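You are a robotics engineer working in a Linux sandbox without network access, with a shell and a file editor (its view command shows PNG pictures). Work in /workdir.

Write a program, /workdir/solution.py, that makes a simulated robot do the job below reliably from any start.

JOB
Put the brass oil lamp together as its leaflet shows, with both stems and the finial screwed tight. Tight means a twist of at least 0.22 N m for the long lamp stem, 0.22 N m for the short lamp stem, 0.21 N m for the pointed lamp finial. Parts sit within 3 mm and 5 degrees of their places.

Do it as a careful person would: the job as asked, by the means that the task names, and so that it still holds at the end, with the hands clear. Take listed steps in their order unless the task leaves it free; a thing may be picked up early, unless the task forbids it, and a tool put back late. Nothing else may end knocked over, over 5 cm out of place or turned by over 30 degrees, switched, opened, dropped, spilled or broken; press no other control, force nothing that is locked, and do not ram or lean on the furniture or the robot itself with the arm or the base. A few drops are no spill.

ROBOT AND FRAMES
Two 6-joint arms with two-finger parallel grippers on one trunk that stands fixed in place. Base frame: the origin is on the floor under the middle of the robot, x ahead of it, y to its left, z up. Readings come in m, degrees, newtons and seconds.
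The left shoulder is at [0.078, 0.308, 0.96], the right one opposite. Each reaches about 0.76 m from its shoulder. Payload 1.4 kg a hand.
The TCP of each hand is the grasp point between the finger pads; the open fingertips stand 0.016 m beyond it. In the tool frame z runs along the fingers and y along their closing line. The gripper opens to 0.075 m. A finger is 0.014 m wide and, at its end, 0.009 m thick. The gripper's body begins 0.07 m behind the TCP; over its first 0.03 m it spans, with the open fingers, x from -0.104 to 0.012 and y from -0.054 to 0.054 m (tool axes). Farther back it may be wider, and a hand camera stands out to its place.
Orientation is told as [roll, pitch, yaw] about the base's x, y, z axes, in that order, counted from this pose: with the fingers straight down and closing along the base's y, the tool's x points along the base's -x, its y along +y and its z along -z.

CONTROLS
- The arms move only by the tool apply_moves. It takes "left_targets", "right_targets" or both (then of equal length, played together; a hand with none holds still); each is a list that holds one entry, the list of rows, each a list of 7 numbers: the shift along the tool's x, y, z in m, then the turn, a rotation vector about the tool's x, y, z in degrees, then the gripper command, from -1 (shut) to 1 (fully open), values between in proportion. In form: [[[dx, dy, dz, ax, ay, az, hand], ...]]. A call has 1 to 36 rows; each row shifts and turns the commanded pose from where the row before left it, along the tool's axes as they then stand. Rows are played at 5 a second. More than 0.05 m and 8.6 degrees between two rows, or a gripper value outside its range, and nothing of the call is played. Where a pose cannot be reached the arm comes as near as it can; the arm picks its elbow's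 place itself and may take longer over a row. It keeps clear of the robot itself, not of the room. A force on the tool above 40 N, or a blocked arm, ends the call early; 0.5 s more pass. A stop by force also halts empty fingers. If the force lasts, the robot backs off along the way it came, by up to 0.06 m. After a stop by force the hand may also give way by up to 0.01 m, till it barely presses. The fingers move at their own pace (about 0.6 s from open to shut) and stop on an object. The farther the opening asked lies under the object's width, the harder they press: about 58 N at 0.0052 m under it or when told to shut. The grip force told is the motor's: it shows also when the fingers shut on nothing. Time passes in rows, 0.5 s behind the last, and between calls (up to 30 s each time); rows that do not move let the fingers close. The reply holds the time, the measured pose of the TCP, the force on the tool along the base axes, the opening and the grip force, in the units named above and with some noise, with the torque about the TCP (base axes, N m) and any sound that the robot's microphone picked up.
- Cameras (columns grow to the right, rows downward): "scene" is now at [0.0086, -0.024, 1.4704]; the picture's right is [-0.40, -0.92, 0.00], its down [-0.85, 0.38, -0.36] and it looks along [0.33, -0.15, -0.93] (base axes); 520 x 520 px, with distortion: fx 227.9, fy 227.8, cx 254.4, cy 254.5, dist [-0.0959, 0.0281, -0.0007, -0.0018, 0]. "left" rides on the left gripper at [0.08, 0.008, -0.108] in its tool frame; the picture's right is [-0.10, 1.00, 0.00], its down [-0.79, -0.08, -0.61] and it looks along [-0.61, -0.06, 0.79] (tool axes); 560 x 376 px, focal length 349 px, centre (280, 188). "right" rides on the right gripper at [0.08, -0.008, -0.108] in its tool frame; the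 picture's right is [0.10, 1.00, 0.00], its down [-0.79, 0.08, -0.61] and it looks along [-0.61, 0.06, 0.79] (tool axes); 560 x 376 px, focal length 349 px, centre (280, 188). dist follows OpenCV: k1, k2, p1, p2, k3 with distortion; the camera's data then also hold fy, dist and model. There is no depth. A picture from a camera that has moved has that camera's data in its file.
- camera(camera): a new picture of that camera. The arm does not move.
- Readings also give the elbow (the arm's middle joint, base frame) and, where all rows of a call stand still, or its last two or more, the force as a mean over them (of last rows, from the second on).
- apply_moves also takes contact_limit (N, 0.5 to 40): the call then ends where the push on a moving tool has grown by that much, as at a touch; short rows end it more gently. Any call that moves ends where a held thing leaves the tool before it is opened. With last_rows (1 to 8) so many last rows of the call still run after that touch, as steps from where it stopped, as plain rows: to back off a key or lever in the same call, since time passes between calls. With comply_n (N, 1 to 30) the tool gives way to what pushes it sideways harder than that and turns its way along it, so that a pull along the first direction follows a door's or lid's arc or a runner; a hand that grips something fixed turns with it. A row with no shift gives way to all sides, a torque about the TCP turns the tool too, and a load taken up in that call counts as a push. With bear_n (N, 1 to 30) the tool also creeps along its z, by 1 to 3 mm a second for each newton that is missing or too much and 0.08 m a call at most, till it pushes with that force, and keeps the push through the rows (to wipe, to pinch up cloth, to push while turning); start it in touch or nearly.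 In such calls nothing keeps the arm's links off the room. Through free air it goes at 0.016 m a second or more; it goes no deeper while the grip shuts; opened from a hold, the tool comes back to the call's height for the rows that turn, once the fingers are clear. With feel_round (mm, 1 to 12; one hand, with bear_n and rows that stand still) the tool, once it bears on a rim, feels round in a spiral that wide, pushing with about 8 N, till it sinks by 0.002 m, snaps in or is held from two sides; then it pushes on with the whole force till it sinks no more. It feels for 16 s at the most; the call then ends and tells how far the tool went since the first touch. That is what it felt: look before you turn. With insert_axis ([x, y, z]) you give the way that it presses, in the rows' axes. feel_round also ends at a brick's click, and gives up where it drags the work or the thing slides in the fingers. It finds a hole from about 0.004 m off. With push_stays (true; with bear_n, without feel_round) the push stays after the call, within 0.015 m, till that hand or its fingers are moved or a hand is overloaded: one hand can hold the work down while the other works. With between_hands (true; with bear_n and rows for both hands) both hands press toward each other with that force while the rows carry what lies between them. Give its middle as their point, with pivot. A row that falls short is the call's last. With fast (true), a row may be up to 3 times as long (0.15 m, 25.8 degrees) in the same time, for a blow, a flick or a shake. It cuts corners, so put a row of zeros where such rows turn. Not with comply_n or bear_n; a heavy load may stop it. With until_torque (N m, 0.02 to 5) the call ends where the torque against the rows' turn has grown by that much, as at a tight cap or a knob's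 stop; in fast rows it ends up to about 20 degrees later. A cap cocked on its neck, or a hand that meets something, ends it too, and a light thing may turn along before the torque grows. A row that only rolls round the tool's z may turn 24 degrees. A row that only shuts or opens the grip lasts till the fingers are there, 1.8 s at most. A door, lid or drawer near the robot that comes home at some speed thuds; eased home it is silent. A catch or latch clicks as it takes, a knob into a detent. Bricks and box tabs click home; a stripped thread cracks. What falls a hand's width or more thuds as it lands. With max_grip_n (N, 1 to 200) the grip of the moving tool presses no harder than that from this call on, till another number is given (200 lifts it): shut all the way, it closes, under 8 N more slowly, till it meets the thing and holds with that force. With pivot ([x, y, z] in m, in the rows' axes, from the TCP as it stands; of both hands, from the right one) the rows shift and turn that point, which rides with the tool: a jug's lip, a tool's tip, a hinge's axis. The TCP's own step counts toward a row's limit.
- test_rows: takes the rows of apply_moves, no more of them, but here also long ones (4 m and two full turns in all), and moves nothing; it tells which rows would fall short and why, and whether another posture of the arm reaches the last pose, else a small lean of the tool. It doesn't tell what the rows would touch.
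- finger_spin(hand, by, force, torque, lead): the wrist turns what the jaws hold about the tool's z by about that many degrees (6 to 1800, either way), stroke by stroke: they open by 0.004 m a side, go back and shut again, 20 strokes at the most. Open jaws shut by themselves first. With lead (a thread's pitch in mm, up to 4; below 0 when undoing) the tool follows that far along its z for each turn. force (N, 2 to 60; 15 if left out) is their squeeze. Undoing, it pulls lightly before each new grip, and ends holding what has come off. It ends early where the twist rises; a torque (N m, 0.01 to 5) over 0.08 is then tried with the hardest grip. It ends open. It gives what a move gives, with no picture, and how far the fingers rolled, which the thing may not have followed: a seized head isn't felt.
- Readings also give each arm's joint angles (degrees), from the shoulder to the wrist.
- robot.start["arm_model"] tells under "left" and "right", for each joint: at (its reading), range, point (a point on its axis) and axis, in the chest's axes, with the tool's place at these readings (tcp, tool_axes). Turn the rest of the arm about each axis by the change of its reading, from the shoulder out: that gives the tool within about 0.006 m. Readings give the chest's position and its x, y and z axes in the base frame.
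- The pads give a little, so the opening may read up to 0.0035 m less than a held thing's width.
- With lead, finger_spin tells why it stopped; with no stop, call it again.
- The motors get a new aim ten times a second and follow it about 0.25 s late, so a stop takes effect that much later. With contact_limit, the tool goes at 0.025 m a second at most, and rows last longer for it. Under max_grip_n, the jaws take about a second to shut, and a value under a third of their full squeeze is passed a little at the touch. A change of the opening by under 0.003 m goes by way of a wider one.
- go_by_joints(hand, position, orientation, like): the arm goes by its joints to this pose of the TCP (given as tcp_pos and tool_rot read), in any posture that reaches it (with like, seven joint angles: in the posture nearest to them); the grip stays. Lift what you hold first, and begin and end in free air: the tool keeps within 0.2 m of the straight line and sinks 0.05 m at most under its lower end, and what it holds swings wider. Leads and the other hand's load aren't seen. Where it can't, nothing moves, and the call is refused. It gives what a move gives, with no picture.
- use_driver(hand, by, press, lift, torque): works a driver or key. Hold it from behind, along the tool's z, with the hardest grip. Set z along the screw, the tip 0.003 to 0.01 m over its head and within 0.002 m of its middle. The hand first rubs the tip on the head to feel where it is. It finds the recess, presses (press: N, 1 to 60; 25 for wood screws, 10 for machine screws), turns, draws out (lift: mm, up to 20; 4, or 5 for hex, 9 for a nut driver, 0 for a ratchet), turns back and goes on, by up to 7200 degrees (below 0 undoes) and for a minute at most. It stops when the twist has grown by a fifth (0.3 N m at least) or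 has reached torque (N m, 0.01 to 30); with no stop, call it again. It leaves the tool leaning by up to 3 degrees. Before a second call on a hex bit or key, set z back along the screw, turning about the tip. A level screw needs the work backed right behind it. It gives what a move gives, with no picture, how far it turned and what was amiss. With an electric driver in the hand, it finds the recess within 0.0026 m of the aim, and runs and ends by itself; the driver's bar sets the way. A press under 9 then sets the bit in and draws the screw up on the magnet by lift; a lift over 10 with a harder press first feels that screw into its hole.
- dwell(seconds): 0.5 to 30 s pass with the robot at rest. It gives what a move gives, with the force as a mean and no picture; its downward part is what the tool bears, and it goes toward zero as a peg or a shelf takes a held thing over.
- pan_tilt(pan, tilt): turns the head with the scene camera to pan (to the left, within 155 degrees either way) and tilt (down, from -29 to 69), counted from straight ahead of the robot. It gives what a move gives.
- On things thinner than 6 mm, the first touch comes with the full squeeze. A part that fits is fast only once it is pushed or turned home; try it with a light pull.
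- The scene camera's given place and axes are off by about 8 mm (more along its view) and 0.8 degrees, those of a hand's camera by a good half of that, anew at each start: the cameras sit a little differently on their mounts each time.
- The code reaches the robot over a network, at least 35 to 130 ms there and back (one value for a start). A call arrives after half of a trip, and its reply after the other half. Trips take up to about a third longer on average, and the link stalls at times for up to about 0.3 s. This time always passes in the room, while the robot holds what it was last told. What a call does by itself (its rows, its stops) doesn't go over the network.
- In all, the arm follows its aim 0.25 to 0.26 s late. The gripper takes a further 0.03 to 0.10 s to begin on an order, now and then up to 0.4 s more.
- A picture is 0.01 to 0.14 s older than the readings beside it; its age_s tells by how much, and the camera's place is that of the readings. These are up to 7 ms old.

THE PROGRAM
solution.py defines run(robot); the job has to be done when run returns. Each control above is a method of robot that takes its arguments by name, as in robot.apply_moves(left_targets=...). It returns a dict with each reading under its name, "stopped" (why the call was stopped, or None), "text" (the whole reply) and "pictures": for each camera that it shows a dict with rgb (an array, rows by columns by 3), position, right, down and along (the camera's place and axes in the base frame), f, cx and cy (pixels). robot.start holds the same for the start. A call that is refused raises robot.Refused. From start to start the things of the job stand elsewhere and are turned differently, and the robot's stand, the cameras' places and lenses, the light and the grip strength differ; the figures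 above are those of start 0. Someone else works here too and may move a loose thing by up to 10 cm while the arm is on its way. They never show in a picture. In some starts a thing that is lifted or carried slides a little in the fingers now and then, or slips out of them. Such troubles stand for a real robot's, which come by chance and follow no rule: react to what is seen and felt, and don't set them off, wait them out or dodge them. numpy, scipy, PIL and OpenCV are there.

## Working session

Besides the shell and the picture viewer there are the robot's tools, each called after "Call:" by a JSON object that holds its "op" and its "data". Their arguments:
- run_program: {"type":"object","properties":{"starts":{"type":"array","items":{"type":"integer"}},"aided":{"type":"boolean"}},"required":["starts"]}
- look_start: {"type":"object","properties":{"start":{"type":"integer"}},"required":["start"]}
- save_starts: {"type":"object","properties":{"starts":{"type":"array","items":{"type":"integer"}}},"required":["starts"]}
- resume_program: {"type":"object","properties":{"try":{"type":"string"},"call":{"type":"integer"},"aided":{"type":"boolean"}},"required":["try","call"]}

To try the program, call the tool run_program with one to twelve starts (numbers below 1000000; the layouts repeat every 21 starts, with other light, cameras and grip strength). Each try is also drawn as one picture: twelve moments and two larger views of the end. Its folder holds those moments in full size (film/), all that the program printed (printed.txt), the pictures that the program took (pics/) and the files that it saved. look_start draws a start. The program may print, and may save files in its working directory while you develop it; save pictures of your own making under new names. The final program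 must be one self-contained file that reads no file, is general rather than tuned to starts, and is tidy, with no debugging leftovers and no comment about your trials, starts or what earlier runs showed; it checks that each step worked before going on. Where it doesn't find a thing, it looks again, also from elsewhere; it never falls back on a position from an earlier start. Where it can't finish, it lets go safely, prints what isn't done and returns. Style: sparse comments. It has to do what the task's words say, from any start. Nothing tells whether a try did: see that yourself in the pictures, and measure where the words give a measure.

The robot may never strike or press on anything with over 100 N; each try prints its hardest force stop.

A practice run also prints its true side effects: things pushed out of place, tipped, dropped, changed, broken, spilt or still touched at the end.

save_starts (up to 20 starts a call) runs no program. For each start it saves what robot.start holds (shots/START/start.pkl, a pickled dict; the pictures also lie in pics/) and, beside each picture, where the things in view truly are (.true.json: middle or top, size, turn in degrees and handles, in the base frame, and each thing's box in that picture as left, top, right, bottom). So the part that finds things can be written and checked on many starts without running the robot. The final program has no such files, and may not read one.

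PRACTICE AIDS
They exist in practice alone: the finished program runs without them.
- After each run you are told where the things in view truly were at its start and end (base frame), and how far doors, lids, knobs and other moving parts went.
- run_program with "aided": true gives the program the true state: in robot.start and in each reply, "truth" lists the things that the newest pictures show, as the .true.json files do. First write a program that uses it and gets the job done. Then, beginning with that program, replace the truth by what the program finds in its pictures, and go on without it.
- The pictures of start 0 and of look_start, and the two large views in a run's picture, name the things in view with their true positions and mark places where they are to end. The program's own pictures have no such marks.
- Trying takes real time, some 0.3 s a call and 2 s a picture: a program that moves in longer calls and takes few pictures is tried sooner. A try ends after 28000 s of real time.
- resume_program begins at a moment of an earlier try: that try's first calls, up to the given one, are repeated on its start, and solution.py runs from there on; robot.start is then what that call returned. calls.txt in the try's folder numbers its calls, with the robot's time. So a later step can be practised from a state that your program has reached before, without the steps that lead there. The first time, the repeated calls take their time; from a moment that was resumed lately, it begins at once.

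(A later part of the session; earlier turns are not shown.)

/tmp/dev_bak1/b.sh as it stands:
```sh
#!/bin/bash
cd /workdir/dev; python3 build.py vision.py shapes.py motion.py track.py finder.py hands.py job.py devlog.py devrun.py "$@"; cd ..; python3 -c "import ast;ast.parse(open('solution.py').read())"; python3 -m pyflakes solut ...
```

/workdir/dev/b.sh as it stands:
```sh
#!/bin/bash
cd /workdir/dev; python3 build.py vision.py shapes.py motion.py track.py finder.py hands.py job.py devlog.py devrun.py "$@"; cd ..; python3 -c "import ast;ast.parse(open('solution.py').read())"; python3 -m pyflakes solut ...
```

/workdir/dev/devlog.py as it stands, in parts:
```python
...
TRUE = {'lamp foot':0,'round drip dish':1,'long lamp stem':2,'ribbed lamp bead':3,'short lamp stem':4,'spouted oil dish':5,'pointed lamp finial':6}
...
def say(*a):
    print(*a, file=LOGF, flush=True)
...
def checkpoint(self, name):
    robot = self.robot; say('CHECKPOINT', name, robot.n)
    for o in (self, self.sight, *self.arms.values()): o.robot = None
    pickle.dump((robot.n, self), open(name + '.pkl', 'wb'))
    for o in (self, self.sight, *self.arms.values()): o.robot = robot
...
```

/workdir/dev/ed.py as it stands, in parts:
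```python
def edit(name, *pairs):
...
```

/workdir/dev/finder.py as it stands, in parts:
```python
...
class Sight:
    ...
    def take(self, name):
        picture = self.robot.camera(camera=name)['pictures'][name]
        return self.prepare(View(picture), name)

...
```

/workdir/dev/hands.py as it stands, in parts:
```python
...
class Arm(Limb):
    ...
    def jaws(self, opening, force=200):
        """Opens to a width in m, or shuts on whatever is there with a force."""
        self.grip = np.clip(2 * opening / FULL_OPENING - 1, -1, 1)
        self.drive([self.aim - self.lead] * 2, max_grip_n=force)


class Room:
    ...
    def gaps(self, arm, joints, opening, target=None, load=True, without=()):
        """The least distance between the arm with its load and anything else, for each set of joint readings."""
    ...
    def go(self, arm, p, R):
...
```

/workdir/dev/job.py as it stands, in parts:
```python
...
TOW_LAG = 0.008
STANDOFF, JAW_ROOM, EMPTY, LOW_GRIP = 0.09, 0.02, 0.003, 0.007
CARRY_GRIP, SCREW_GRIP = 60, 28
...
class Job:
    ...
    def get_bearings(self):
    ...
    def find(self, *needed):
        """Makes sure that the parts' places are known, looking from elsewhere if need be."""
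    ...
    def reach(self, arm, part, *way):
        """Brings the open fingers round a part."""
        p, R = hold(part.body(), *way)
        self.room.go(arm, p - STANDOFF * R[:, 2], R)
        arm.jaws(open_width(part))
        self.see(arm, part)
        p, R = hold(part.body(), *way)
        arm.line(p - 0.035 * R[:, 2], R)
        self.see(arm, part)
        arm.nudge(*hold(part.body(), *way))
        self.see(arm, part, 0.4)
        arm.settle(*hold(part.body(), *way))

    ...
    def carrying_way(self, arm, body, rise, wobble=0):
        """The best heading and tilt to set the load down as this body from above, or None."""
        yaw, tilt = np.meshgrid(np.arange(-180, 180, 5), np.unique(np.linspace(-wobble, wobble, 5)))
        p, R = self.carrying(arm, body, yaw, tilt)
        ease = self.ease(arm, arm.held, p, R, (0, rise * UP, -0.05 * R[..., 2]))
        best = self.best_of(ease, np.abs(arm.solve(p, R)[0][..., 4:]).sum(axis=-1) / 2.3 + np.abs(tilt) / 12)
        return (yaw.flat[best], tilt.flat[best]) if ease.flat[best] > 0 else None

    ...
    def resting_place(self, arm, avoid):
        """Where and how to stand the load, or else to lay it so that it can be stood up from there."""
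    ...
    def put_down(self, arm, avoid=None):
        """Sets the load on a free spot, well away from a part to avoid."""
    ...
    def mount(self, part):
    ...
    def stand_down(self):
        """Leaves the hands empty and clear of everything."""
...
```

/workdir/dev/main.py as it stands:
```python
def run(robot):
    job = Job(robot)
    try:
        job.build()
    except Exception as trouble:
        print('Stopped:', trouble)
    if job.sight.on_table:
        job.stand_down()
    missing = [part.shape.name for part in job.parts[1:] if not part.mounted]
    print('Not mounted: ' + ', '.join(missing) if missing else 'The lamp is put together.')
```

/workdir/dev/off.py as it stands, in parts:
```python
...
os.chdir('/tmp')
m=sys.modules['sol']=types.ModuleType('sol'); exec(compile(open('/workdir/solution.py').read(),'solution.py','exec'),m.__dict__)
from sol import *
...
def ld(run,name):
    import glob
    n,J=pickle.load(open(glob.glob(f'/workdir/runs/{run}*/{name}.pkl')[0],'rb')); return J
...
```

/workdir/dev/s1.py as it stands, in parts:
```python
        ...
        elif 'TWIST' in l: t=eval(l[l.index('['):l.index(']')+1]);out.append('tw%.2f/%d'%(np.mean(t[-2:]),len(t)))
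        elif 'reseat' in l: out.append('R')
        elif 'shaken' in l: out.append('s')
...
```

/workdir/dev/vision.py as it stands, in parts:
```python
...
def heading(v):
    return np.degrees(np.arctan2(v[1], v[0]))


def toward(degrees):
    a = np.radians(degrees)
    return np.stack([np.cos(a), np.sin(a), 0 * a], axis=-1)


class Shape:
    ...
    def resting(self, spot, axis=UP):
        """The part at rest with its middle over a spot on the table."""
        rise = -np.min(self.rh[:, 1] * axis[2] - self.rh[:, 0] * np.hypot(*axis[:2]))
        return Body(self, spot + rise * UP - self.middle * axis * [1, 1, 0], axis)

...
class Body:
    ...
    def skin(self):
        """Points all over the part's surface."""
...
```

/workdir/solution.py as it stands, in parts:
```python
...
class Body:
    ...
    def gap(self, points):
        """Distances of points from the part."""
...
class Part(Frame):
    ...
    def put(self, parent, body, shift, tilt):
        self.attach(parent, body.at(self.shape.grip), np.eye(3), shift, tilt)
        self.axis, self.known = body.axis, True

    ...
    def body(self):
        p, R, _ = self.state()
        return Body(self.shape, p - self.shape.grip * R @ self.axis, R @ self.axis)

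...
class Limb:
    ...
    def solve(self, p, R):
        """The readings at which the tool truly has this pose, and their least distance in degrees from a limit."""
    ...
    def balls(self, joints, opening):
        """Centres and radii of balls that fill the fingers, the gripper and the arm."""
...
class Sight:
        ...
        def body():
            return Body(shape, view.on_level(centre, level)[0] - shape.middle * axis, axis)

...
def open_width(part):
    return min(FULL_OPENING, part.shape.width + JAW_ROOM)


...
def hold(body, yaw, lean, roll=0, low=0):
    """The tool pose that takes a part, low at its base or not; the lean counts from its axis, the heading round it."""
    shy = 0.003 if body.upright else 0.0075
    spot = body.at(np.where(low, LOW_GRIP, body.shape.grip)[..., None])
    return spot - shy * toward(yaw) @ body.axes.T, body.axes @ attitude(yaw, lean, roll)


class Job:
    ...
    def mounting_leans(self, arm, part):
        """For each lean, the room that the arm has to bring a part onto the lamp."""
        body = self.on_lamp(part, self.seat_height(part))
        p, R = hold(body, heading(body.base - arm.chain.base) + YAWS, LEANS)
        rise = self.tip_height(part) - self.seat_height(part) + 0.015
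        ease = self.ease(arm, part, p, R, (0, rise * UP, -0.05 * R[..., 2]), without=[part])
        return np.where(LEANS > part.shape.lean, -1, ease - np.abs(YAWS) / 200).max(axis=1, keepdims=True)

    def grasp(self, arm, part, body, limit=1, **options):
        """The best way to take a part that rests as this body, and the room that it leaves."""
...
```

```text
truly, at the start (base frame, m): lamp foot middle [0.496, -0.139, 0.773], turned 76.0 degrees; round drip dish middle [0.704, -0.073, 0.744], turned -54.0 degrees; ribbed lamp bead middle [0.451, 0.11, 0.745], turned -81.0 degrees; spouted oil dish middle [0.638, -0.271, 0.745], turned -163.0 degrees; long lamp stem middle [0.317, 0.035, 0.79], turned -1.0 degrees; short lamp stem middle [0.419, 0.033, 0.777], turned -122.0 degrees; pointed lamp finial middle [0.564, -0.012, 0.762], turned 107.0 degrees; red sweet box right inner wall middle [0.291, 0.161, 0.731], turned to 0.0 degrees (shut 90.0, open 0.0); red sweet box right wall top middle [0.266, 0.186, 0.731], turned to 0.0 degrees (shut 90.0, open 0.0); red sweet box right outer wall middle [0.241, 0.211, 0.731], turned to -0.0 degrees (shut 90.0, open 0.0); red sweet box right front ear middle [0.17, 0.155, 0.731], turned to -0.0 degrees (shut 90.0, open 0.0); red sweet box right back ear middle [0.298, 0.282, 0.731], turned to 0.0 degrees (shut 90.0, open 0.0); red sweet box middle [0.152, 0.301, 0.731], turned -45.0 degrees; red sweet box right lid wing middle [0.356, 0.354, 0.731], turned to 0.0 degrees (shut 90.0, open 0.0); red sweet box back wall middle [0.217, 0.365, 0.731], turned to -0.0 degrees (shut 90.0, open 0.0); red sweet box lid middle [0.28, 0.429, 0.731], turned to -0.0 degrees (shut 90.0, open 0.0)
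truly, at the end (base frame, m): lamp foot middle [0.495, -0.139, 0.773], turned 75.0 degrees; round drip dish middle [0.495, -0.139, 0.79], turned -58.0 degrees; ribbed lamp bead middle [0.495, -0.139, 0.897], turned -110.0 degrees; spouted oil dish middle [0.493, -0.136, 0.979], turned -148.0 degrees; long lamp stem middle [0.495, -0.139, 0.864], turned 130.0 degrees; short lamp stem middle [0.495, -0.139, 0.959], turned 18.0 degrees; pointed lamp finial middle [0.495, -0.139, 1.026], turned 111.0 degrees; red sweet box left lid wing middle [0.206, 0.504, 0.731], turned to 0.0 degrees (shut 90.0, open 0.0); red sweet box lid middle [0.28, 0.429, 0.731], turned to -0.0 degrees (shut 90.0, open 0.0); red sweet box back wall middle [0.217, 0.365, 0.731], turned to -0.0 degrees (shut 90.0, open 0.0); red sweet box tuck flap middle [0.341, 0.49, 0.731], turned to -0.0 degrees (shut 90.0, open 0.0); red sweet box middle [0.152, 0.301, 0.731], turned -45.0 degrees; fennel candy box middle [-0.007, 0.622, 0.739], turned -40.0 degrees; red sweet box right lid wing middle [0.356, 0.354, 0.731], turned to 0.0 degrees (shut 90.0, open 0.0); red sweet box right back ear middle [0.298, 0.282, 0.731], turned to 0.0 degrees (shut 90.0, open 0.0); leaflet middle [0.095, 0.809, 0.863], turned -45.0 degrees
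truly, parts that move: red sweet box right inner wall turns from 90 (shut) to 0 (open) degrees: 0 at the start, 0 to 0 on the way, 0 at the end; red sweet box right wall top turns from 90 (shut) to 0 (open) degrees: 0 at the start, 0 to 0 on the way, 0 at the end; red sweet box right outer wall turns from 90 (shut) to 0 (open) degrees: -0 at the start, -0 to -0 on the way, -0 at the end; red sweet box right front ear turns from 90 (shut) to 0 (open) degrees: -0 at the start, -0 to -0 on the way, -0 at the end; red sweet box right back ear turns from 90 (shut) to 0 (open) degrees: 0 at the start, 0 to 0 on the way, 0 at the end; red sweet box right lid wing turns from 90 (shut) to 0 (open) degrees: 0 at the start, 0 to 0 on the way, 0 at the end; red sweet box back wall turns from 90 (shut) to 0 (open) degrees: -0 at the start, -0 to -0 on the way, -0 at the end; red sweet box lid turns from 90 (shut) to 0 (open) degrees: -0 at the start, -0 to -0 on the way, -0 at the end
The lamp is put together.

start 130: the program ran to its end; ended at 920 s after 507 calls; force stops 0; side effects: none; picture: runs/037_start130/film.png
truly, at the start (base frame, m): lamp foot middle [0.493, -0.2, 0.773], turned 108.0 degrees; round drip dish middle [0.745, -0.214, 0.744], turned -122.0 degrees; ribbed lamp bead middle [0.642, -0.108, 0.745], turned -170.0 degrees; spouted oil dish middle [0.614, -0.328, 0.745], turned -19.0 degrees; long lamp stem middle [0.39, 0.08, 0.79], turned 121.0 degrees; short lamp stem middle [0.461, 0.061, 0.777], turned 175.0 degrees; pointed lamp finial middle [0.483, -0.033, 0.762], turned 119.0 degrees; red sweet box tuck flap middle [0.341, 0.419, 0.731], turned to -0.0 degrees (shut 90.0, open 0.0); red sweet box lid middle [0.28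, 0.358, 0.731], turned to -0.0 degrees (shut 90.0, open 0.0); red sweet box left lid wing middle [0.206, 0.434, 0.731], turned to 0.0 degrees (shut 90.0, open 0.0); red sweet box back wall middle [0.217, 0.295, 0.731], turned to -0.0 degrees (shut 90.0, open 0.0); red sweet box right lid wing middle [0.356, 0.283, 0.731], turned to 0.0 degrees (shut 90.0, open 0.0); red sweet box right back ear middle [0.298, 0.211, 0.731], turned to 0.0 degrees (shut 90.0, open 0.0); red sweet box middle [0.152, 0.23, 0.731], turned -45.0 degrees; red sweet box right outer wall middle [0.241, 0.141, 0.731], turned to -0.0 degrees (shut 90.0, open 0.0); red sweet box right wall top middle [0.266, 0.115, 0.731], turned to 0.0 degrees (shut 90.0, open 0.0)
truly, at the end (base frame, m): lamp foot middle [0.494, -0.2, 0.773], turned 108.0 degrees; round drip dish middle [0.493, -0.2, 0.79], turned -114.0 degrees; ribbed lamp bead middle [0.494, -0.2, 0.897], turned -145.0 degrees; spouted oil dish middle [0.493, -0.204, 0.979], turned -9.0 degrees; long lamp stem middle [0.494, -0.2, 0.864], turned -104.0 degrees; short lamp stem middle [0.494, -0.2, 0.959], turned -53.0 degrees; pointed lamp finial middle [0.494, -0.2, 1.026], turned 76.0 degrees; red sweet box left lid wing middle [0.206, 0.434, 0.731], turned to 0.0 degrees (shut 90.0, open 0.0); red sweet box lid middle [0.28, 0.358, 0.731], turned to -0.0 degrees (shut 90.0, open 0.0); red sweet box tuck flap middle [0.341, 0.419, 0.731], turned to -0.0 degrees (shut 90.0, open 0.0); leaflet middle [0.095, 0.738, 0.863], turned -45.0 degrees; fennel candy box middle [-0.007, 0.552, 0.739], turned -40.0 degrees; red sweet box back wall middle [0.217, 0.295, 0.731], turned to -0.0 degrees (shut 90.0, open 0.0); red sweet box middle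 [0.152, 0.23, 0.731], turned -45.0 degrees; red sweet box right lid wing middle [0.356, 0.283, 0.731], turned to 0.0 degrees (shut 90.0, open 0.0); red sweet box right back ear middle [0.298, 0.211, 0.731], turned to 0.0 degrees (shut 90.0, open 0.0)
truly, parts that move: red sweet box tuck flap turns from 90 (shut) to 0 (open) degrees: -0 at the start, -0 to -0 on the way, -0 at the end; red sweet box lid turns from 90 (shut) to 0 (open) degrees: -0 at the start, -0 to -0 on the way, -0 at the end; red sweet box left lid wing turns from 90 (shut) to 0 (open) degrees: 0 at the start, 0 to 0 on the way, 0 at the end; red sweet box back wall turns from 90 (shut) to 0 (open) degrees: -0 at the start, -0 to -0 on the way, -0 at the end; red sweet box right lid wing turns from 90 (shut) to 0 (open) degrees: 0 at the start, 0 to 0 on the way, 0 at the end; red sweet box right back ear turns from 90 (shut) to 0 (open) degrees: 0 at the start, 0 to 0 on the way, 0 at the end; red sweet box right outer wall turns from 90 (shut) to 0 (open) degrees: -0 at the start, -0 to -0 on the way, -0 at the end; red sweet box right wall top turns from 90 (shut) to 0 (open) degrees: 0 at the start, 0 to 0 on the way, 0 at the end
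The lamp is put together.
```

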